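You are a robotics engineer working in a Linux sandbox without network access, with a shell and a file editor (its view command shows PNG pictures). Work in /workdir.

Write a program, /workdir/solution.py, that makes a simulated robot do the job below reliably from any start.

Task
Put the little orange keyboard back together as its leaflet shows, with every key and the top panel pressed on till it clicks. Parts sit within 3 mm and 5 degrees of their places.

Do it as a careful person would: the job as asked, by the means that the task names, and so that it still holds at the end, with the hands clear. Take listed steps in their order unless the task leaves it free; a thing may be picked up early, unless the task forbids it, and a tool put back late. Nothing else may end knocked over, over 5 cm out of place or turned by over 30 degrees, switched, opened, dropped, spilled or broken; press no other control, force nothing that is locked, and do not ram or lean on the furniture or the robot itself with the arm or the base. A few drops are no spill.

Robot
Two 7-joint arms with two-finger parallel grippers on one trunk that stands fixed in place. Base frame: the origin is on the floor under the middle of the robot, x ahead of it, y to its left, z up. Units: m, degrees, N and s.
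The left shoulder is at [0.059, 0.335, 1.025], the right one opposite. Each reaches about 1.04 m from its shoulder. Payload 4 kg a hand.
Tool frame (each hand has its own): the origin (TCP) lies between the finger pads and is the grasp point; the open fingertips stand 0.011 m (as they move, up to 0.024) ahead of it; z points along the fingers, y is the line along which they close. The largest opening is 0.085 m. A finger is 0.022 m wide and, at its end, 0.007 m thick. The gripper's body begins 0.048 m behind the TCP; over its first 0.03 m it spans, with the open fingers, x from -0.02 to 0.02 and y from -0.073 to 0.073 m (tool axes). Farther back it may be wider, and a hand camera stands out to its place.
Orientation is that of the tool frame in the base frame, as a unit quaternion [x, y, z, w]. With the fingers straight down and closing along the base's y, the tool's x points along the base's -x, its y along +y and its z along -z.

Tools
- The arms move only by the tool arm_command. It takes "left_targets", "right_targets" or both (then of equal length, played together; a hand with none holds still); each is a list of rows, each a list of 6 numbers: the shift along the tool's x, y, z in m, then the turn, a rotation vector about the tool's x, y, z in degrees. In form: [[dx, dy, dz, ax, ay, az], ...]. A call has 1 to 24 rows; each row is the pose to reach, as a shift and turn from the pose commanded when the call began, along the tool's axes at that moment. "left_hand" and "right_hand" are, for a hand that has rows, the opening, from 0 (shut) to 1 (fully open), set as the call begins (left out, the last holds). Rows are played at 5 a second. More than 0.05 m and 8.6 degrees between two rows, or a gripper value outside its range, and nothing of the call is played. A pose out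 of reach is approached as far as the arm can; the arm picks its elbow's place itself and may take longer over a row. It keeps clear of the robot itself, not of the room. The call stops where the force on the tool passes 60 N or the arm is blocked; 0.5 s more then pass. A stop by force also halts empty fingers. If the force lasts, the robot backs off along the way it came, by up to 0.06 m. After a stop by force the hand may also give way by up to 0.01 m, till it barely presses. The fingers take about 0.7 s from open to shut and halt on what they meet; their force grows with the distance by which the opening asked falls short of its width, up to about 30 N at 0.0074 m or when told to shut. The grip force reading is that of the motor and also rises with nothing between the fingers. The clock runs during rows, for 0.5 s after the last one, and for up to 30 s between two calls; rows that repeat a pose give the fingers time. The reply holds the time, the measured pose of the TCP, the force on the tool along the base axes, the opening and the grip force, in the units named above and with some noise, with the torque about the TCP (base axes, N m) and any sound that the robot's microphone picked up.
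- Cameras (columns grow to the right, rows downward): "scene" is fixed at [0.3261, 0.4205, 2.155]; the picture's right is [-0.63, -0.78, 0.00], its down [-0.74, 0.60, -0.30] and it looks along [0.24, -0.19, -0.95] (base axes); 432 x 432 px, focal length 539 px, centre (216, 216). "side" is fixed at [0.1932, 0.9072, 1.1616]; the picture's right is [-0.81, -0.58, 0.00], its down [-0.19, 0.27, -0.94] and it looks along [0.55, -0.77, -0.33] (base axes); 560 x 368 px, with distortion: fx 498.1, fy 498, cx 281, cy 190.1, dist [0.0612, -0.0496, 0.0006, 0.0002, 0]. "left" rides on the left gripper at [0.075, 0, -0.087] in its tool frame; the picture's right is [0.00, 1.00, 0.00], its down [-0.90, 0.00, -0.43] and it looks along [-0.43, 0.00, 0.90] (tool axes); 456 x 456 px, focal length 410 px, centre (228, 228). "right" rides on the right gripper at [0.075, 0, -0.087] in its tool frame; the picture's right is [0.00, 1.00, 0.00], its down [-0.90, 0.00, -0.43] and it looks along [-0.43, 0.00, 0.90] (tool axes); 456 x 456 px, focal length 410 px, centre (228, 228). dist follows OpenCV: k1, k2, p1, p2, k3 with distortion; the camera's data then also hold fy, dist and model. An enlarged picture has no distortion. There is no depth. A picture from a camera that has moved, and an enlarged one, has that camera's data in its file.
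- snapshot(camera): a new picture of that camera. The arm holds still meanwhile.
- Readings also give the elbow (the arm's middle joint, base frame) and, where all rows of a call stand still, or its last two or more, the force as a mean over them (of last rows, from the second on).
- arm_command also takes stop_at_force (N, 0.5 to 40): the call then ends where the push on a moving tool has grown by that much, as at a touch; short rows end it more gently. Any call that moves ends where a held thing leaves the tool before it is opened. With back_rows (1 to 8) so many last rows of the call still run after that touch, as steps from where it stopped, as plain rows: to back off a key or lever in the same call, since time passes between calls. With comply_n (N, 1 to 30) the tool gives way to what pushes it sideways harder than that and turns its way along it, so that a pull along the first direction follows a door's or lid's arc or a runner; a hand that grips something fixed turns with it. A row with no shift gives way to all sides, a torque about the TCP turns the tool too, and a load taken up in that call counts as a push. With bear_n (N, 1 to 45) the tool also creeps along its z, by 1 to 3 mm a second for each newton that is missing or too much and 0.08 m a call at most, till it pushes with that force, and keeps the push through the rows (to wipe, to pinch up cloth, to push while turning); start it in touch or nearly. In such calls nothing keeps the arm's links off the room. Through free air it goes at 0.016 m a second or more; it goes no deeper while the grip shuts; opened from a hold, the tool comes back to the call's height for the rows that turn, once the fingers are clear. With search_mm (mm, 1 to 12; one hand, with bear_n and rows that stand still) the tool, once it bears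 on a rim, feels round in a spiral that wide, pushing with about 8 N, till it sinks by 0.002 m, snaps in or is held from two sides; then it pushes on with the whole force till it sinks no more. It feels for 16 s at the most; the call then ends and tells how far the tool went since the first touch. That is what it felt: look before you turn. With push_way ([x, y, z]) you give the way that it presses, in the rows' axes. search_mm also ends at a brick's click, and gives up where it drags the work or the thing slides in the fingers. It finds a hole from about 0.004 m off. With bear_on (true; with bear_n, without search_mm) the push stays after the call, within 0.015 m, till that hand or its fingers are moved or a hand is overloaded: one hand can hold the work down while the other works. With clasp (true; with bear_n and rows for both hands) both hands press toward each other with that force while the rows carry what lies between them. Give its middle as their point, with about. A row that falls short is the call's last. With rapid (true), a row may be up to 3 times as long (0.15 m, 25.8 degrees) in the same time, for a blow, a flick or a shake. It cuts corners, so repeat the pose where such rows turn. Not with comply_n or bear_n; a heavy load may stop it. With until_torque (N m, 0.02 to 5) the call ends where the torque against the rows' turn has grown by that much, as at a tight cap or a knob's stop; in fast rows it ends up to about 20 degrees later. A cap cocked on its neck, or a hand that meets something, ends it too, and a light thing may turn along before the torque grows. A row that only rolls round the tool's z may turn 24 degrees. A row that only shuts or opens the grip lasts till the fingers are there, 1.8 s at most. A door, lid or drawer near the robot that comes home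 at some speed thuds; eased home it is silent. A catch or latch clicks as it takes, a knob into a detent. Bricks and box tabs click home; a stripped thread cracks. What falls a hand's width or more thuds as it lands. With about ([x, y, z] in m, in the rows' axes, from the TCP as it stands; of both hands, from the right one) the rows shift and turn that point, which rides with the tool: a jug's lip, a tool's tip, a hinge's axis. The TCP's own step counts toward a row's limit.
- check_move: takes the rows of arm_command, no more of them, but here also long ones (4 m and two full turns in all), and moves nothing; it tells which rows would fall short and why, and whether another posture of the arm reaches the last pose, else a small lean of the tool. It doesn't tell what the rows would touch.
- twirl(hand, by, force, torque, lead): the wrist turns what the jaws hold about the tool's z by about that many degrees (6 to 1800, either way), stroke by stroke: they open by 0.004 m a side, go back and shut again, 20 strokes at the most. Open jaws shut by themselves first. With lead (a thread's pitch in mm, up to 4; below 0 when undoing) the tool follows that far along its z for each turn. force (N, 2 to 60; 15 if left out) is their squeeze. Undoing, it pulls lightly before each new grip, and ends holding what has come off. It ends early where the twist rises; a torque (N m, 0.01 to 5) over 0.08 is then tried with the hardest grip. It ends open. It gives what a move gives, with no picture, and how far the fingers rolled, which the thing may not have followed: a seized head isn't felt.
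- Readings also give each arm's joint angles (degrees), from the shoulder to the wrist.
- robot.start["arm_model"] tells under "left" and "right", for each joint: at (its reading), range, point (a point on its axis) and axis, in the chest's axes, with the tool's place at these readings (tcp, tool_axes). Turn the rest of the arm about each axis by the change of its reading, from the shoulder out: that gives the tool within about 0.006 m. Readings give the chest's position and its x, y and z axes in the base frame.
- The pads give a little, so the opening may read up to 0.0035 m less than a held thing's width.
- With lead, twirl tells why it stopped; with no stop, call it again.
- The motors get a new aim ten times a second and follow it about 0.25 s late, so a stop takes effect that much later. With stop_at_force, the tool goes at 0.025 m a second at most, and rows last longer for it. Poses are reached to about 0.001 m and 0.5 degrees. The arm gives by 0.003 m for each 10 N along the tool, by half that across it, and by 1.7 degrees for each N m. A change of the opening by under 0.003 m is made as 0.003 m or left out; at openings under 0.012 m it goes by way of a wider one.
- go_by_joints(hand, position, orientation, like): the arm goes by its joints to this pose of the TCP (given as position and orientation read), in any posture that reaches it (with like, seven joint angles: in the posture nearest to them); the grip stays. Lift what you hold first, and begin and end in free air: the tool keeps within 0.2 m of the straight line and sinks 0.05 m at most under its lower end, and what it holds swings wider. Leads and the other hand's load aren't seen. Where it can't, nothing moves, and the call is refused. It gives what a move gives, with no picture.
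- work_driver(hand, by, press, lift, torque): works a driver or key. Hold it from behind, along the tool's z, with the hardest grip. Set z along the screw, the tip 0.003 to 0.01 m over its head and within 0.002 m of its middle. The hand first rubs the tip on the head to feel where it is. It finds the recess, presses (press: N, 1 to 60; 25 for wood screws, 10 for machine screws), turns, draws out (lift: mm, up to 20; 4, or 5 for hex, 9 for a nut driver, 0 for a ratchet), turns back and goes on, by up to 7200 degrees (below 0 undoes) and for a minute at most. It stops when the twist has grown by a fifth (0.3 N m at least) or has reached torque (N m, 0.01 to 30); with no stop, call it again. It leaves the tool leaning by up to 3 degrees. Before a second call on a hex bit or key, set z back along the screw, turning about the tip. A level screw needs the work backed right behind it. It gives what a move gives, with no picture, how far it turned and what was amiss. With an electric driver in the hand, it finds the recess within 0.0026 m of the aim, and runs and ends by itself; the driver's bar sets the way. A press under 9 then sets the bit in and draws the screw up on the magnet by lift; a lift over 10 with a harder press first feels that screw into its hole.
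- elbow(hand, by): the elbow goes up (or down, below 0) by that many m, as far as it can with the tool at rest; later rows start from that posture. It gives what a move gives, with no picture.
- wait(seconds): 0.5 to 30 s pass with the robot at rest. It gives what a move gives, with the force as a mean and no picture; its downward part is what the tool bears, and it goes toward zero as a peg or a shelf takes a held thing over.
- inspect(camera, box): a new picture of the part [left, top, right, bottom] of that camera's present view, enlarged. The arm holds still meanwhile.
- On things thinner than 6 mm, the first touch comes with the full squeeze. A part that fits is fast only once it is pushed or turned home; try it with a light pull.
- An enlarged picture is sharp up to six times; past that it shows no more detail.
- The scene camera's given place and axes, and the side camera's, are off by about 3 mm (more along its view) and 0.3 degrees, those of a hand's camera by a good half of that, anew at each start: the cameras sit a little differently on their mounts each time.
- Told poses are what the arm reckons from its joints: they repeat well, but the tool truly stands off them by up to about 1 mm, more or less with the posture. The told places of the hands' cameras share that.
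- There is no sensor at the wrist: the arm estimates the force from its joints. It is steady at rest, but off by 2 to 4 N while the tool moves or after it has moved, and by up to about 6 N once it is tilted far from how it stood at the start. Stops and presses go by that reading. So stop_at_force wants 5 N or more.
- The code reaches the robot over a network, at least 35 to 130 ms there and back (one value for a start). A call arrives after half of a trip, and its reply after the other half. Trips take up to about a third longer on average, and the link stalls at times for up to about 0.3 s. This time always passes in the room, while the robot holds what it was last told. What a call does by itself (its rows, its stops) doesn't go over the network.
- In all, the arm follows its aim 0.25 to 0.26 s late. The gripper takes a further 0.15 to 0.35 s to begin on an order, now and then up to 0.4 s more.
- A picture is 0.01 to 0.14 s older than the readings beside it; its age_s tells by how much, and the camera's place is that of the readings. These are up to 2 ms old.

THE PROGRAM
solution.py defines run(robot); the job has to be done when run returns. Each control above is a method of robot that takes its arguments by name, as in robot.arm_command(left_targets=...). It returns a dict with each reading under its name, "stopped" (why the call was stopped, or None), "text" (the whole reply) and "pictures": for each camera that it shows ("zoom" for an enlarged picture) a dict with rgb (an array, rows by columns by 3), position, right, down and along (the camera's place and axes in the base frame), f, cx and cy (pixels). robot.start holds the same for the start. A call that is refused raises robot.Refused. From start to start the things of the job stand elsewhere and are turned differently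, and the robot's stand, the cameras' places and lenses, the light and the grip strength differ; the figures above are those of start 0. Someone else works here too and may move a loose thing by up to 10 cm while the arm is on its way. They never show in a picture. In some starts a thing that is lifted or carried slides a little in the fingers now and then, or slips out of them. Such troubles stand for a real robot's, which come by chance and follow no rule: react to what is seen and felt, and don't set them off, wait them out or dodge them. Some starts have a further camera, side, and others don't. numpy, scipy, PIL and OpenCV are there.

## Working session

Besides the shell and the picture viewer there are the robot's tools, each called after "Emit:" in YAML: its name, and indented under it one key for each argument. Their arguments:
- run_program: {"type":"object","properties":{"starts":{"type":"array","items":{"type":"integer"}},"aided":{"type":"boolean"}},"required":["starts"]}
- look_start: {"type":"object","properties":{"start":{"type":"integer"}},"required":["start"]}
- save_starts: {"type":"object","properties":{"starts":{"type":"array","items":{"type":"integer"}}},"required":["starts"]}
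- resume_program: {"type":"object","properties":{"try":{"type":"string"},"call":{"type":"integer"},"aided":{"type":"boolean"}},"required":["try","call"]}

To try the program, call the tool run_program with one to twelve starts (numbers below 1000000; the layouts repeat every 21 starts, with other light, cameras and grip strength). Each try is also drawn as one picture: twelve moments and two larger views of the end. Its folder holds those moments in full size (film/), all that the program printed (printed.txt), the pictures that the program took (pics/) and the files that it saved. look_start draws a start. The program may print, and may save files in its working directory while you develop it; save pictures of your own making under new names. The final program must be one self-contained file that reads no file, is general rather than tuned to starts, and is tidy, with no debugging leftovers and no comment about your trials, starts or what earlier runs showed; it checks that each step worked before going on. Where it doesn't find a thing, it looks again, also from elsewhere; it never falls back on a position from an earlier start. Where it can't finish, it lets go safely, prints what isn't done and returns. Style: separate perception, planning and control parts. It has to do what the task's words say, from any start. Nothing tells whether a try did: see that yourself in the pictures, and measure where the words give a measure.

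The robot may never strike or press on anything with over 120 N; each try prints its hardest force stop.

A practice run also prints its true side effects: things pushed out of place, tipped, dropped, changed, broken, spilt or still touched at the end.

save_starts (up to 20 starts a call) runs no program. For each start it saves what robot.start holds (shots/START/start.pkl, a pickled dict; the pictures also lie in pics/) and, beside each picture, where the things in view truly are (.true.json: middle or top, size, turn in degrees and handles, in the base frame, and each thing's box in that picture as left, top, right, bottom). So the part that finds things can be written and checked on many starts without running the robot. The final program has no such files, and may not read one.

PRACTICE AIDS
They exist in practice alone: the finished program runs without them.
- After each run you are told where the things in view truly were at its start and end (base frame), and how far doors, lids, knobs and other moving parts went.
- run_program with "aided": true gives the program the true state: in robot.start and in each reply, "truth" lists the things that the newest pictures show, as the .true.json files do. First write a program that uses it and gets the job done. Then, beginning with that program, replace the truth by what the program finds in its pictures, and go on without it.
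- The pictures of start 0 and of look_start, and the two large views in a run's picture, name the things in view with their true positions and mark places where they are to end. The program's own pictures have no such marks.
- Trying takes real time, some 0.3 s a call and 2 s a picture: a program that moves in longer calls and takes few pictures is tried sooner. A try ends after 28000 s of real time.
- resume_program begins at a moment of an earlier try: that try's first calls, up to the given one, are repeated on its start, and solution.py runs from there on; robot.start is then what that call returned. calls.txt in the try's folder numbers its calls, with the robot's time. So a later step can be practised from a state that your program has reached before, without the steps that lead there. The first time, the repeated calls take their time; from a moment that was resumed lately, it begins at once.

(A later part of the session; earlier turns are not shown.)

```bash
cd /workdir; cat src/60_job.py
```

```text
# ======================================================================================
# The job
# ======================================================================================

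SURVEY_HEIGHT = 0.45
SURVEY_SPOTS = [(0.74, 0.08), (0.74, 0.28), (0.74, 0.48), (0.74, -0.12), (0.74, -0.32),
                (0.60, -0.32), (0.60, -0.12), (0.60, 0.08), (0.60, 0.28), (0.60, 0.48),
                (0.80, 0.56), (0.83, 0.38), (0.80, 0.18), (0.80, -0.2), (0.82, -0.42)]
TRIES = 8


class Job:
    def __init__(self, robot):
        self.arms = {hand: Arm(robot, hand) for hand in SHOULDERS}
        self.arm = None         # the arm at work; the other is parked
        self.bench = Bench()
        self.held = None
        self.vacant = None      # where on the table the part that was taken last has lain
        self.at_place = False   # whether the next part has been let go at its place
        self.to_do = [(kind, place) for kind, places in LEAFLET for place in places]
        self.fastened = []      # the keys and the panel, once they are home
        self.silent = []        # the kinds of those that made no click

    @property
    def travel_level(self):
        return (self.bench.table_z or max(USUAL_TABLE_HEIGHTS)) + 0.11

    @property
    def clicks(self):
        """The clicks that were heard since the last part was done, less the pops of parts that came loose."""
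        return sum(arm.snaps - arm.pops for arm in self.arms.values())

    def use(self, hand):
        if self.arm not in (None, self.arms[hand]):
            self.arm.park(self.travel_level)
        self.arm = self.arms[hand]
        return self.arm

    # ---- looking ----

    def look_down(self, x, y, height=SURVEY_HEIGHT, hands=SHOULDERS):
        """A picture from above a spot, or from as near to it as an arm gets."""
        z = (self.bench.table_z or USUAL_TABLE_HEIGHTS[0]) + height
        hands = sorted(hands, key=lambda hand: abs(SHOULDERS[hand][1] - y) - 0.3 * (self.arm is self.arms[hand]))
        for back, hand in itertools.product(np.arange(0, 0.3, 0.03), hands):
            tool = camera_at(x - back, y, z, tilt=CAMERA_DOWN + np.degrees(np.arctan(back / height)) / 2)
            if within_reach(hand, [tool]):
                self.use(hand).travel(tool, self.travel_level, WIDEST)
                return self.arm.look()
        raise Trouble("no arm can look at the spot")

    def missing(self):
        """The kinds of which fewer things are known than the job still needs."""
        needed = ["case"] + [kind for kind, _ in self.to_do[self.at_place:]]
        return [kind for kind in needed if len(self.bench.all_of(kind)) < needed.count(kind)]

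    def survey(self, spots, enough):
        for x, y in spots:
            view = self.look_down(x, y)
            if self.bench.table_z is None:
                self.bench.measure_height(view)
            if self.bench.table_z is not None:
                self.bench.take_in(view)
            log('survey', view.n, x, y, self.missing())  #DBG
            if enough():
                return

    def search(self, kind, near):
        """Look for a thing that isn't where it was, from there outward."""
        self.bench.may_be_toppled |= kind == "black key"
        spots = [tuple(near[:2] - (0.03, 0))] + sorted(SURVEY_SPOTS, key=lambda spot: np.linalg.norm(spot - near[:2]))
        self.survey(spots, lambda: kind not in self.missing())

    def require(self, kind):
        """Make sure that a thing of this kind is known."""
        if not self.bench.all_of(kind):
            self.search(kind, WORK_MIDDLE)
        if not self.bench.all_of(kind):
            raise Trouble(f"no {kind} is to be seen")

    def look_again(self, thing):
        """A picture from where the hand is. If the thing isn't where it was, search for it and start over."""
        view = self.arm.look()
        seen = self.bench.see_again(view, thing)
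        log('   again', view.n, thing.kind, seen and (seen.kind, mmdeg(inverse(thing.pose) @ seen.pose), round(seen.support, 2)))  #DBG
        self.bench.replace(thing, seen)
        if seen is None:
            self.search(thing.kind, thing.pose[:3, 3])
        if seen is None or seen.shape is not thing.shape or abs(wrap(yaw_of(seen.pose) - yaw_of(thing.pose))) > 10:
            raise Trouble(f"the {thing.kind} doesn't lie as it did")
        return seen

    def lose_case(self):
        self.bench.replace(self.bench.case)
        raise Trouble("the case isn't where it was")

    def feel_table(self):
        """Take the table's height from a touch on its bare top."""
        self.require("case")
        arm, tool = self.arm, bare_spot(self.bench, self.arm.hand)
        if tool is None:
            raise Trouble("no bare spot on the table")
        arm.travel(raised(tool, 0.03), self.travel_level, 0)
        touched = arm.touch_down(0.05)
        height = arm.tip[2]
        arm.nudge(0.03 * UP, 2)
        log('table', arm.hand, height * 1000, self.bench.table_z * 1000, arm.tip)  #DBG
        if not touched or abs(height - self.bench.table_z) > 0.014:
            raise Trouble("the table isn't where it was seen")
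        self.bench.set_height(height)

    # ---- sliding things within reach ----

    def slide(self, thing, is_good, cell):
        plan = plan_drag(self.bench, thing, is_good, cell)
        if plan is None:
            return False
        hand, tool, legs = plan
        log('drag', thing.kind, hand, np.array(legs) * 1000)  #DBG
        arm, from_thing = self.use(hand), inverse(self.bench.rest_pose(thing)) @ tool
        arm.travel(raised(tool, 0.13), self.travel_level, DRAG_OPENING)
        thing = self.look_again(thing)
        tool = self.bench.rest_pose(thing) @ from_thing
        arm.reach(raised(tool, 0.02))
        if arm.touch_down(0.03) and arm.miss(tool) < 4 * MM:
            start = arm.pose
            arm.drag(legs, DRAG_FORCES[thing.kind])
            thing.pose = shift(*(arm.pose - start)[:2, 3]) @ thing.pose
        arm.lift_off()
        self.bench.take_in(self.look_down(*thing.pose[:2, 3], 0.36))
        return True

    def bring_case_within_reach(self, kind, place):
        """See to it that a hand on whose side a part of this kind lies can set it on its place."""
        def is_good(case, spare=0.005):
            return any(hands.intersection(hands_for(grip, case @ place @ way, kind, spare))
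                       for grip in grips(kind) for way in ways_round(kind))

        hands = {hand for thing in self.bench.all_of(kind) for hand in SHOULDERS
                 if abs(thing.pose[1, 3] - SHOULDERS[hand][1]) < 0.42}
        for _ in range(3):
            self.require("case")
            if is_good(self.bench.case.pose, 0):
                return
            if not self.slide(self.bench.case, is_good, 8 * MM):
                break
        raise Trouble(f"the {kind}'s place is out of reach")

    def choose(self, kind, place):
        """Plan the taking of a part of this kind, after sliding one within reach if need be."""
        for _ in range(4):
            self.require(kind)
            self.bring_case_within_reach(kind, place)
            goal, things = self.bench.case.pose @ place, self.bench.all_of(kind)
            things = [thing for thing in things if not self.bench.lies_on_table(thing)] or things
            picks = [pick for pick in (plan_pick(self.bench, thing, place) for thing in things) if pick]
            best = max(picks, default=None, key=lambda pick: pick.merit - 15 * np.linalg.norm((pick.thing.pose - goal)[:2, 3]))
            if best and best.room > ROOM or not things or not self.bench.lies_on_table(things[0]):
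                break

            def is_good(pose):
                pick = plan_pick(self.bench, things[0], place, pose, spare=0.02)
                return pick is not None and pick.room > 2 * ROOM

            if things[0].kind not in DRAG_SPOTS or not self.slide(things[0], is_good, 0.02):
                break
        if best is None:
            for thing in things:
                self.bench.take_in(self.look_down(*thing.pose[:2, 3], 0.28))
            raise Trouble(f"no {kind} can be taken")
        return best

    # ---- taking a part ----

    def take(self, pick):
        arm, grip, thing = self.use(pick.hand), pick.grip, pick.thing
        log('take', thing.kind, thing.pose[:3, 3] * 1000, yaw_of(thing.pose), pick.hand, 'cost', grip.cost, 'skew', grip.skew, grip.axes[:3, 3] * 1000, 'room', pick.room * 1000)  #DBG
        arm.travel(raised(pick.tool(self.bench.rest_pose(thing)), HOVER), self.travel_level, grip.opening)
        thing = self.look_again(thing)
        pose = self.bench.rest_pose(thing)
        tool = pick.tool(pose)
        arm.reach(raised(tool, 0.03))
        arrived = arm.move(tool, stop_at_force=8) and (arm.miss(tool) < MM or arm.move(tool, stop_at_force=8))
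        view = arm.look()
        seen = fit_pose([view], thing.shape, pose, per_axis(3, 3, 1, 0.4, 0.4, 1), per_axis(3, 3, 0, 0, 0, 1))
        log('   between', view.n, arrived, mmdeg(inverse(tool) @ arm.pose), mmdeg(inverse(pose) @ seen.pose), seen.support)  #DBG
        if not arrived or seen.support < 0.65:
            arm.reach(raised(arm.pose, HOVER))
            self.look_again(thing)
            raise Trouble(f"the {thing.kind} didn't come between the fingers")
        self.bench.replace(thing)
        self.grip(thing.shape, grip, pose)
        if self.bench.lies_on_table(thing):
            self.vacant = self.held.origin

    def grip(self, shape, grip, pose):
        """Shut the fingers on a part that rests between them at about this pose."""
        self.arm.set_opening(0)
        self.held = Held(self.arm.look(), shape, grip, pose[2, 3])
        if abs(self.arm.opening - grip.width) > 2.5 * MM or self.held.support < 0.6:
            self.let_go(grip.opening)
            self.find_stray(shape, pose)
            raise Trouble(f"the grip on the {shape.kind} failed")

    def take_toppled(self, pick):
        """Stand a toppled black key on its tail, and take it from there the right way up."""
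        standing, upright = plan_standing(self.bench, pick), pick.thing.shape.upright
        if standing is None:
            raise Trouble("there is no room to stand the black key up")
        log('   !! righting', standing[:3, 3] * 1000, standing[:3, 2])  #DBG
        self.take(pick)
        arm, shape = self.arm, SHAPES["black key"]
        self.move_held(raised(self.held.origin, TURNING), stride=0.02)
        if not self.move_held(*(raised(standing, by) @ inverse(upright) for by in (TURNING - 0.06, 0.015)), stride=0.03):
            raise Trouble(f"the {arm.hand} arm was stopped on its way")
        for height in (0.006, -MM):
            self.move_held(raised(standing, height) @ inverse(upright), stop_at_force=6)
        reached = arm.pose @ self.held.in_hand @ upright
        log('   stood', mmdeg(inverse(standing) @ reached), arm.force)  #DBG
        if apart(reached, standing)[0] > 4 * MM or apart(reached, standing)[1] > 3:
            raise Trouble("the black key can't be stood on its tail")
        arm.set_opening(0.06)
        self.held, tool = None, standing @ UPRIGHT_GRIP.tool
        arm.reach(tool)
        view = arm.look()
        seen = fit_pose([view], shape, standing, per_axis(1, 3, 3, 4, 1, 1), per_axis(2, 4, 3, 4, 0, 0))
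        log('   standing', view.n, mmdeg(inverse(standing) @ seen.pose), seen.support)  #DBG
        if seen.support < 0.6:
            arm.reach(raised(arm.pose, HOVER))
            self.find_stray(shape, standing)
            raise Trouble("the black key didn't stay on its tail")
        arm.reach(seen.pose @ UPRIGHT_GRIP.tool)
        self.grip(shape, UPRIGHT_GRIP, seen.pose)
        self.move_held(raised(seen.pose, TURNING - 0.06), stride=0.02)
        self.move_held(raised(self.bench.case.pose @ pick.place, TURNING - 0.04), stride=0.03)

    def let_go(self, opening):
        self.arm.set_opening(opening)
        self.held = None
        self.arm.move(raised(self.arm.pose, 0.03))

    def find_stray(self, shape, pose):
        """Find a part that has got away near this pose, on the table or on the case."""
        kind = self.to_do[0][0]
        self.bench.may_be_toppled |= kind == "black key"
        for height in (0.3, 0.22):
            view = self.look_down(*pose[:2, 3], height)
            self.bench.take_in(view)
            if kind in self.missing() and self.bench.case:
                self.bench.find_on_case(view, shape, pose)
            log('stray', view.n, shape.kind, pose[:3, 3] * 1000, self.missing())  #DBG
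            if kind not in self.missing():
                return
        self.look_down(*(pose[:2, 3] - (0.05, 0.08)), 0.25)  #DBG
        self.look_down(*(pose[:2, 3] - (0.05, -0.08)), 0.25)  #DBG
        self.look_down(*pose[:2, 3], 0.45)  #DBG
        if kind in self.missing(): raise GiveUp(f"the {shape.kind} is lost")  #DBG

    # ---- setting it on its pegs ----

    def move_held(self, *poses, **options):
        """Move the held part through these poses, and make sure that it is still held."""
        arm, held = self.arm, self.held
        arrived = arm.move(*(pose @ inverse(held.in_hand) for pose in poses), **options)
        if arm.opening < held.grip.width - 3 * MM:
            self.held, last = None, arm.pose @ held.in_hand
            log('   !! slip', held.shape.kind, last[:3, 3] * 1000, 'from', held.origin[:3, 3] * 1000)  #DBG
            self.find_stray(held.shape, last)
            raise Trouble(f"the {held.shape.kind} left the fingers")
        return arrived

    def carry(self, goal):
        """Lift the held part and bring it over the goal, turning it only once it is under way."""
        level, part = self.bench.table_z + CARRY, self.arm.pose @ self.held.in_hand
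        start, end = raised(part, max(level - part[2, 3], 0)), raised(goal, max(level - goal[2, 3], 0))
        self.move_held(start, stride=0.02)
        poses = [shift(*(end - start)[:3, 3] / 2) @ start] if apart(start, end)[1] > 30 else []
        if not self.move_held(*poses, end, stride=0.03):
            raise Trouble(f"the {self.arm.hand} arm was stopped on its way")

    def put_back(self):
        """Lay the held part down where it has lain."""
        held = self.held
        self.carry(self.vacant)
        self.move_held(raised(self.vacant, 0.02))
        self.move_held(self.vacant, stop_at_force=6)
        self.let_go(held.grip.opening)
        self.find_stray(held.shape, self.vacant)

    def sight(self, place, slack=1):
        """Measure the held part and the case in one picture. Gives the part's pose."""
        view = self.arm.look()
        part = self.held.see(view)
        if part is None:
            raise Trouble(f"the {self.held.shape.kind} isn't to be seen in the fingers")
        if not self.bench.see_case(view, place, [(part.shape, part.pose)], slack):
            self.lose_case()
        log('   rel', mmdeg(inverse(self.bench.case.pose @ place) @ part.pose))  #DBG
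        return part.pose

    def set_on_pegs(self, place):
        """Lower the held part from station to station, going on only while it is in line, and let it go."""
        shape, steps = self.held.shape, stations(self.held.shape.kind)
        self.carry(self.bench.case.pose @ place @ steps[0])
        self.sight(place, 8)
        step, waited = int(shape.kind == "board"), 0
        for _ in range(20):
            if not can_set(self.bench, self.arm.hand, self.held, place):
                raise Trouble(f"the {shape.kind} has slid too far in the fingers")
            self.move_held(self.bench.case.pose @ place @ steps[step], stop_at_force=8)
            pose = self.sight(place)
            aside, above = misfit(shape, pose, self.bench.case.pose @ place @ steps[step])
            if step > 1 and (above > 4.5 * MM or aside > 2 * MM):
                log('   !! caught', shape.kind, step, aside * 1000, above * 1000)  #DBG
                step, waited = 1, 0
            elif step == len(steps) - 1:
                self.let_go(self.held.grip.width + 4 * MM)
                self.at_place = True
                return
            elif aside < (3 if step == 0 else 0.9 + 0.2 * waited) * MM:
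                step, waited = step + 1, 0
            else:
                waited += 1
        raise Trouble(f"the {shape.kind} doesn't go onto its pegs")

    # ---- pressing it home ----

    def take_again(self, shape, place, why):
        self.at_place = False
        self.find_stray(shape, self.bench.case.pose @ place)
        raise Trouble(f"the {shape.kind} {why}")

    def inspect(self, shape, place):
        """Make sure from above that the part lies at its place."""
        self.require("case")
        view = self.look_down(*(self.bench.case.pose @ place)[:2, 3], 0.26)
        if not self.bench.see_case(view, place, [(shape, self.bench.case.pose @ place)], 8):
            self.lose_case()
        seen, goal = self.bench.see_at_place(view, shape, place), self.bench.case.pose @ place
        if self.clicks < 1 and (seen.support < 0.65 or misfit(shape, seen.pose, goal)[0] > 2.5 * MM):
            self.take_again(shape, place, "isn't at its place")

    def press(self, place, spot):
        """Press on a spot of a part, unless it stands too high to be on its pegs. Tells whether it pressed."""
        hands = sorted(SHOULDERS, key=lambda hand: self.arms[hand] is not self.arm)
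        touch = plan_touch(self.bench.rest_pose(self.bench.case) @ place @ spot, 0, hands)
        if touch is None:
            raise Trouble("the case is out of reach")
        arm, tool = self.use(touch[0]), touch[1]
        arm.travel(raised(tool, 0.014), self.travel_level - 0.02, 0)
        at_rest, clicks = arm.force, self.clicks
        touched = arm.touch_down(0.022)
        on_pegs = touched and arm.pose[2, 3] - tool[2, 3] < 5.5 * MM
        log('   touch', touched, (arm.pose - tool)[:3, 3] * 1000)  #DBG
        if on_pegs and self.clicks <= clicks:
            arm.press(at_rest)
        log('   pressed', clicks, self.clicks, (arm.pose - tool)[:3, 3] * 1000)  #DBG
        arm.lift_off()
        return on_pegs

    def press_loose_ones(self, place, clicks):
        """If a part was heard to come loose, press those around a place till there are so many clicks."""
        for kind, other in sorted(self.fastened, key=lambda part: apart(part[1], place)[0])[:4]:
            if self.clicks < clicks and any(arm.pops for arm in self.arms.values()):
                log('   !! press again', kind)  #DBG
                self.press(other, press_spots(kind)[0])

    def press_home(self, shape, place):
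        self.press_loose_ones(place, 0)
        for spot in press_spots(shape.kind) * 2:
            if self.clicks < 1 and not self.press(place, spot):
                self.take_again(shape, place, "doesn't sit on its pegs")
            self.press_loose_ones(place, 1)

    def fit_part(self, kind, place):
        shape = SHAPES[kind]
        if self.held:
            self.put_back()
        if not self.at_place:
            pick = self.choose(kind, place)
            if pick.thing.kind == "toppled key":
                self.take_toppled(pick)
            else:
                self.take(pick)
            self.set_on_pegs(pick.place)
        self.inspect(shape, place)
        if kind != "board":
            if self.clicks < 1:
                self.press_home(shape, place)
                self.inspect(shape, place)
            self.silent += [kind] * (self.clicks < 1)
            self.fastened.append((kind, place))
        self.bench.seat(shape, place)
        self.at_place = False
        for arm in self.arms.values():
            arm.snaps = arm.pops = 0

    # ---- all of it ----

    def persist(self, step, *arguments):
        """Take a step, and take it again if it runs into trouble."""
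        for attempt in range(1, TRIES + 1):
            try:
                return step(*arguments)
            except Trouble as trouble:
                log('TROUBLE', trouble)  #DBG
                if attempt == TRIES:
                    raise

    def assemble(self):
        for arm in self.arms.values():
            self.persist(arm.park, self.travel_level)
        self.persist(self.survey, SURVEY_SPOTS, lambda: not self.missing())
        self.persist(self.feel_table)
        while self.to_do:
            self.persist(self.fit_part, *self.to_do[0])
            self.to_do.pop(0)

    def clear_hands(self):
        if self.held:
            self.persist(lambda: self.held and self.put_back())
        if self.arm:
            self.persist(self.arm.park, self.travel_level)
```

```bash
cd /workdir; cat w/ed.py; cat w/dev.py; cat w/t5.py; cat w/t20.py; cat w/e6.py; cat w/res.py; ls runs | tail -15; ls runs/028*/ | head -40
```

```text
def sub(f,a,b):
    f='/workdir/'+f; s=open(f).read(); assert s.count(a)==1,(f,a,s.count(a)); open(f,'w').write(s.replace(a,b))
def cut(f,a,b,new=''):
    "replace from a up to (not including) b"
    f='/workdir/'+f; s=open(f).read(); assert s.count(a)==1,(f,a,s.count(a)); i=s.index(a); j=len(s) if b is None else s.index(b,i+1); open(f,'w').write(s[:i]+new+s[j:])
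import sys,pickle,glob,json,time,os
_src=''.join(open(f).read() for f in sorted(glob.glob('/workdir/src/[0-8]*.py')))
exec(compile(_src,'/workdir/w/_all.py','exec')); open('/workdir/w/_all.py','w').write(_src)
np.set_printoptions(precision=2,suppress=True,linewidth=170)
sys.path.insert(0,'/workdir/w')
from mont import mont
def lp(f): return pickle.load(open(f,'rb'))
def mmdeg(T):
    t=untwist(T); return np.r_[t[:3]*1000,np.degrees(t[3:])]
def draw(view,items,s=2,others=()):
    im=cv2.resize(view.rgb[...,::-1].astype(np.uint8),None,fx=s,fy=s,interpolation=cv2.INTER_CUBIC)
    for shape,pose in items:
        m=EdgeModel([view],shape,pose,others)
        if len(m.counts)<2: continue
        off,clear=m.measure(pose,1.5)
        for p,o,c in zip(m.shown[0].lay(pose)[0],off,clear):
            cv2.circle(im,tuple(np.round(((p+.5)*s-.5)*8).astype(int)),9,(0,255,0) if c>.3 and abs(o)<1.2 else (0,0,255),-1,cv2.LINE_AA,3)
    cs,_=cv2.findContours(cv2.resize(view.free,None,fx=s,fy=s,interpolation=0),cv2.RETR_LIST,cv2.CHAIN_APPROX_NONE); cv2.drawContours(im,cs,-1,(255,120,0),1)
    return im
def lv(f,mount=None):
    p=lp(f); p['rgb']=cv2.imdecode(p['rgb'],1); v=View(p,p['tcp'],p.get('mount',CAMERA_MOUNT@shift(z=p.get('ahead',0))) if mount is None else mount,p['opening']); v.n=f[-7:-4]; v.truth=p['truth']; v.tcp=p['tcp']; v.opening=p['opening']
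    if isinstance(v.truth,dict): v.truth=v.truth['things']
    return v
def rectify(v,pose,z,xr,yr,s=5,grid=10):
    X,Y=np.meshgrid(np.arange(xr[1],xr[0],-1/s),np.arange(yr[1],yr[0],-1/s),indexing='ij')
    P=apply(pose,np.dstack([X,Y,np.full_like(X,z)])/1000)
    px=v.project(P).astype(np.float32); im=cv2.remap(v.rgb,px[...,0],px[...,1],cv2.INTER_CUBIC).clip(0,255).astype(np.uint8)[...,::-1].copy()
    for x in range(int(np.ceil(xr[0]/grid))*grid,xr[1],grid):
        for y in range(int(np.ceil(yr[0]/grid))*grid,yr[1],grid):
            cv2.drawMarker(im,(int((yr[1]-y)*s),int((xr[1]-x)*s)),(255,255,0) if x and y else (0,0,255),0,5)
    return im
def optshape(mk,q,obs,iters=5,prior=1.0,spread=None,reach=2.5):
    q=np.array(q,float);n=len(q);q0=q.copy(); spread=ON_TABLE if spread is None else spread
    obs=[(v,P,P) for v,P in obs]
    for it in range(iters):
        sh=mk(q); D=[]
        for i in range(n):
            s2=mk(q+np.eye(n)[i]*0.002); s3=mk(q-np.eye(n)[i]*0.002)
            D.append((s2.points-sh.points)/0.002 if len(s2.points)==len(sh.points) else (sh.points-s3.points)/0.002)
        A=np.eye(n)*prior;b=prior*(q0-q);R=[];SU=[]
        for j,(v,P,P0) in enumerate(obs):
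            f=fit_pose(v,sh,flat(P[0,3],P[1,3],P0[2,3],yaw_of(P)),spread); P=f.pose; obs[j]=(v,P,P0); SU.append(f.support)
            m=EdgeModel(v,sh,P); o,c,S=m.measure(P,reach)
            idx=[np.argmin(np.linalg.norm(sh.points-p,axis=1)) for p in m.points]
            J=np.stack([(S[:,:3]*d[idx]).sum(1) for d in D],1); w=c/(1+(o/0.8)**2)
            N=S.T@(S*w[:,None])+np.diag(1/spread**2); K=S.T@(J*w[:,None]); Ni=np.linalg.inv(N)
            A+=J.T@(J*w[:,None])-K.T@Ni@K; b+=J.T@(w*o)-K.T@Ni@(S.T@(w*o)-untwist(inverse(flat(P[0,3],P[1,3],P0[2,3],yaw_of(P)))@P)/spread**2); R.append(np.sqrt(np.average(o**2,weights=c)))
        q=q+np.linalg.solve(A,b); print(q,'rms %.2f sup %.2f z %.1f'%(np.mean(R),np.mean(SU),np.mean([(P[2,3]-P0[2,3]) for v,P,P0 in obs])*1000))
    return q,[(v,P) for v,P,_ in obs]
def log(*a): print(*[('%.3f' % x if isinstance(x, (float, np.floating)) else x) for x in a])
def assembly(n):
    a=SHAPES['case']
    for k,p in [(k,p) for k,ps in LEAFLET for p in ps][:n]: a=a.joined(SHAPES[k].moved(p))
    return a

import functools,re
@functools.lru_cache(None)
def mounts(start):
    st=lp('/workdir/shots/%d/start.pkl'%start); out={}
    for h in ('left','right'):
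        T=shift(*st[h+'_position']); T[:3,:3]=Rotation.from_quat(st[h+'_orientation']).as_matrix()
        m=true_mount(st['pictures'][h],T,st[h+'_gripper_width']); out[h[0]]=m[0] if isinstance(m,tuple) else m
    return out
@functools.lru_cache(None)
def _tr(run):
    W=[l.replace('[',' ').replace(']',' ').split() for l in open('/workdir/runs/%s/trace.txt'%run)]
    return [w[1] for w in W],np.array([w[2:5] for w in W],float)
def lvc(run,n):
    f='/workdir/runs/%s/v%03d.pkl'%(run,n); p=lp(f)
    if 'mount' in p: return lv(f)
    H,P=_tr(run); h=H[np.abs(P-p['tcp'][:3,3]*1000).max(1).argmin()]
    v=lv(f,mounts(int(run.split('start')[1]))[h]); v.hand=h; return v
from dev import *
NM={'keyboard case':'case','contact board':'board','black key':'black key','white key':'end key','top panel':'panel'}
def bench_of(s):
    T=json.load(open(f'/workdir/shots/{s}/pics/000_scene.true.json'))['things']
    b=Bench(); b.table_z=0.74
    for x in T:
        k=NM[x['name']]; b.things.append(Thing(SHAPES[k],flat(*x['centre'][:2],0.74,x['yaw']+(180 if k=='board' else 90))))
    b.ground.distance[:]=0.05; b.ground.distance[:40]=0
    return b
if __name__=='__main__':
  for s in range(20):
    b=bench_of(s); t0=time.time(); out=[s,len(b.things)]
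    th=[t for t in b.things if t.kind=='board'][0]; p=plan_pick(b,th,LEAFLET[0][1][0])
    out+=['board',th.pose[:2,3],p and (p.hand,p.grip.skew,p.grip.axes[0,3],round(p.room*1000,1))]
    b.replace(th); R=[]
    for t in b.things:
        if 'key' in t.kind:
            ps=[plan_pick(b,t,pl) for pl in (LEAFLET[1][1][::4] if t.kind=='black key' else white_places(0,7))]
            R.append(min(p.room if p else -1 for p in ps)*1000)
    out+=['keys',np.sort(R)[:3]]
    b.things=[t for t in b.things if 'key' not in t.kind]; pl=LEAFLET[-1][1][0]
    ok=any(hands_for(g,b.case.pose@pl,'panel') for g in grips('panel')); out+=['case',b.case.pose[0,3],round(yaw_of(b.case.pose)),ok]
    if not ok:
        d=plan_drag(b,b.case,lambda c:any(hands_for(g,c@pl,'panel',0.004) for g in grips('panel')),0.008); out+=[d and d[2][0]*1000]; b.case.pose=shift(*sum(d[2]))@b.case.pose
    th=[t for t in b.things if t.kind=='panel'][0]
    def good(P):
        p=plan_pick(b,th,pl,P,0.02); return p is not None and p.room>2*ROOM
    d=plan_drag(b,th,good,0.02); out+=['panel',plan_pick(b,th,pl) is not None,d and (d[0],(np.array(d[2])[:,:2]*1000).round().tolist())]
    print(*out,'%.1fs'%(time.time()-t0))
from dev import *
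import dev, multiprocessing as mp
cv2.setNumThreads(1)
def one(run):
    out=[]; strays=[]; ims=[]
    dev.log=lambda *a: out.append(' '.join(map(str,a)))
    for f in sorted(glob.glob('../runs/%s/drop*.pkl'%run),key=lambda f:int(f.split('drop')[1][:-4])):
        d=lp(f); views=[lvc(run,n) for n in d['views']]
        known=[Thing(assembly(d['done']) if k=='case' else SHAPES[k],p) for k,p in d['things']]+strays
        if len({lp('../runs/%s/v%03d.pkl'%(run,n))['hand'] for n in d['views']})>1:
            h=[lp('../runs/%s/v%03d.pkl'%(run,n))['hand'] for n in d['views']]; out.append('hands %s'%h); views=[v for v,x in zip(views,h) if x==max(h,key=h.count)]
        for t in known:
            s=fit_pose(views,t.shape,t.pose,per_axis(5,5,2,.4,.4,3),per_axis(6,6,0,0,0,4),bodies(o for o in known if o is not t))
            if s.share_in_view>0.3 and s.support>0.6: t.pose=s.pose
        shape=SHAPES[d['kind']].all_round; t0=time.time()
        out.append('== %s %d %s'%(run,d['views'][0],d['kind']))
        G=stray_guesses(views[0],shape,d['table'],known); t1=time.time()
        s=find_loose(views,shape,d['table'],known,G); strays.append(s)
        out.append('-> %s sup %.2f  %.1fs %.1fs'%(apply(s.pose,(shape.low+shape.high)/2)*1000,s.support,t1-t0,time.time()-t1))
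        im=draw(views[0],[(shape,s.pose)],2,bodies(known[:-0 or None])); c=(views[0].project(s.pose[:3,3])*2).astype(int); c=c.clip((140,240),(912-140,912-240))
        ims.append(im[c[1]-240:c[1]+240,c[0]-140:c[0]+140])
    return out,ims
if __name__=='__main__':
    with mp.Pool(2) as p: R=p.map(one,sys.argv[1:])
    ims=[]
    for o,i in R: print('\n'.join(o)); ims+=i
    while len(ims)%6: ims.append(ims[0]*0)
    cv2.imwrite('a.png',np.vstack([np.hstack(ims[i:i+6]) for i in range(0,len(ims),6)]))
# data collection: drop parts on the way, photograph them
import random
def _drop(self, kind, place, share):
    pick = self.choose(kind, place)
    self.take(pick)
    goal = self.bench.case.pose @ pick.place @ stations(kind)[0]
    level, part = self.bench.table_z + CARRY, self.arm.pose @ self.held.in_hand
    start, end = raised(part, max(level - part[2, 3], 0)), raised(goal, max(level - goal[2, 3], 0))
    self.move_held(start, stride=0.02)
    L = apart(start, end)[0]
    a = max(0, min(1, (share * L - 0.02) / L)); b = min(1, a + 0.09 / L)
    self.move_held(blend(start, end, a))
    held = self.held; T = blend(start, end, b) @ inverse(held.in_hand)
    n = max(1, int(round((b - a) * L / 0.03)))
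    self.arm.play([inverse(self.arm.pose) @ blend(self.arm.pose, T, (i + 1) / n) for i in range(n)], held.grip.width + 0.004)
    self.held = None
    at = blend(start, end, share)
    x, y = at[:2, 3]
    ns = [self.look_down(x + dx, y + dy, 0.3).n for dx, dy in ((-0.01, 0), (-0.04, 0.07), (-0.04, -0.07))]
    pickle.dump(dict(kind=kind, at=at, views=ns, table=self.bench.table_z, done=15 - len(self.to_do),
                     things=[(t.kind, t.pose) for t in self.bench.things]), open('drop%d.pkl' % ns[0], 'wb'))
    print('dropped', kind, ns, np.round(at[:3, 3], 3))
    self.bench.things = [t for t in self.bench.things]

def _assemble(self):
    for arm in self.arms.values():
        self.persist(arm.park, self.travel_level)
    self.persist(self.survey, SURVEY_SPOTS, lambda: not self.missing())
    self.persist(self.feel_table)
    rnd = random.Random(int(self.bench.case.pose[0, 3] * 1e5))
    for _ in range(rnd.choice((2, 3, 3))):
        self.persist(self.fit_part, *self.to_do[0]); self.to_do.pop(0)
    for k, share in ((0, rnd.uniform(0.7, 1.0)), (1, rnd.uniform(0.3, 0.7)), (5, rnd.uniform(0.15, 0.5)), (8, rnd.uniform(0.4, 1.0)), (9, rnd.uniform(0.2, 0.6))):
        kind, place = self.to_do[k]
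        try: _drop(self, kind, place, share)
        except Trouble as t: print('skip', t)
Job.assemble = _assemble
_init = Job.__init__
def _resumed(self, robot):
    _init(self, robot)
    for kind, place in self.to_do[:DONE]:
        self.bench.assembly = self.bench.assembly.joined(SHAPES[kind].moved(place))
    self.fastened = self.to_do[1:DONE]
    for arm in self.arms.values(): arm.snaps = arm.pops = 0
    self.to_do = self.to_do[DONE:]
Job.__init__ = _resumed
025_start19
025_start2
025_start4
025_start5
026_start4
027_start10
027_start12
027_start19
027_start4
027_start6
027_start9
028_start1
028_start10
028_start12
028_start6
runs/028_start1/:
calls.txt
drop26.pkl
drop32.pkl
drop41.pkl
drop47.pkl
film
film.png
log.txt
pics
printed.txt
solution.py
trace.txt
v001.pkl
v002.pkl
v003.pkl
v004.pkl
v005.pkl
v006.pkl
v007.pkl
v008.pkl
v009.pkl
v010.pkl
v011.pkl
v012.pkl
v013.pkl
v014.pkl
v015.pkl
v016.pkl
v017.pkl
v018.pkl
v019.pkl
v020.pkl
v021.pkl
v022.pkl
v023.pkl
v024.pkl
v025.pkl
v026.pkl
v027.pkl
```

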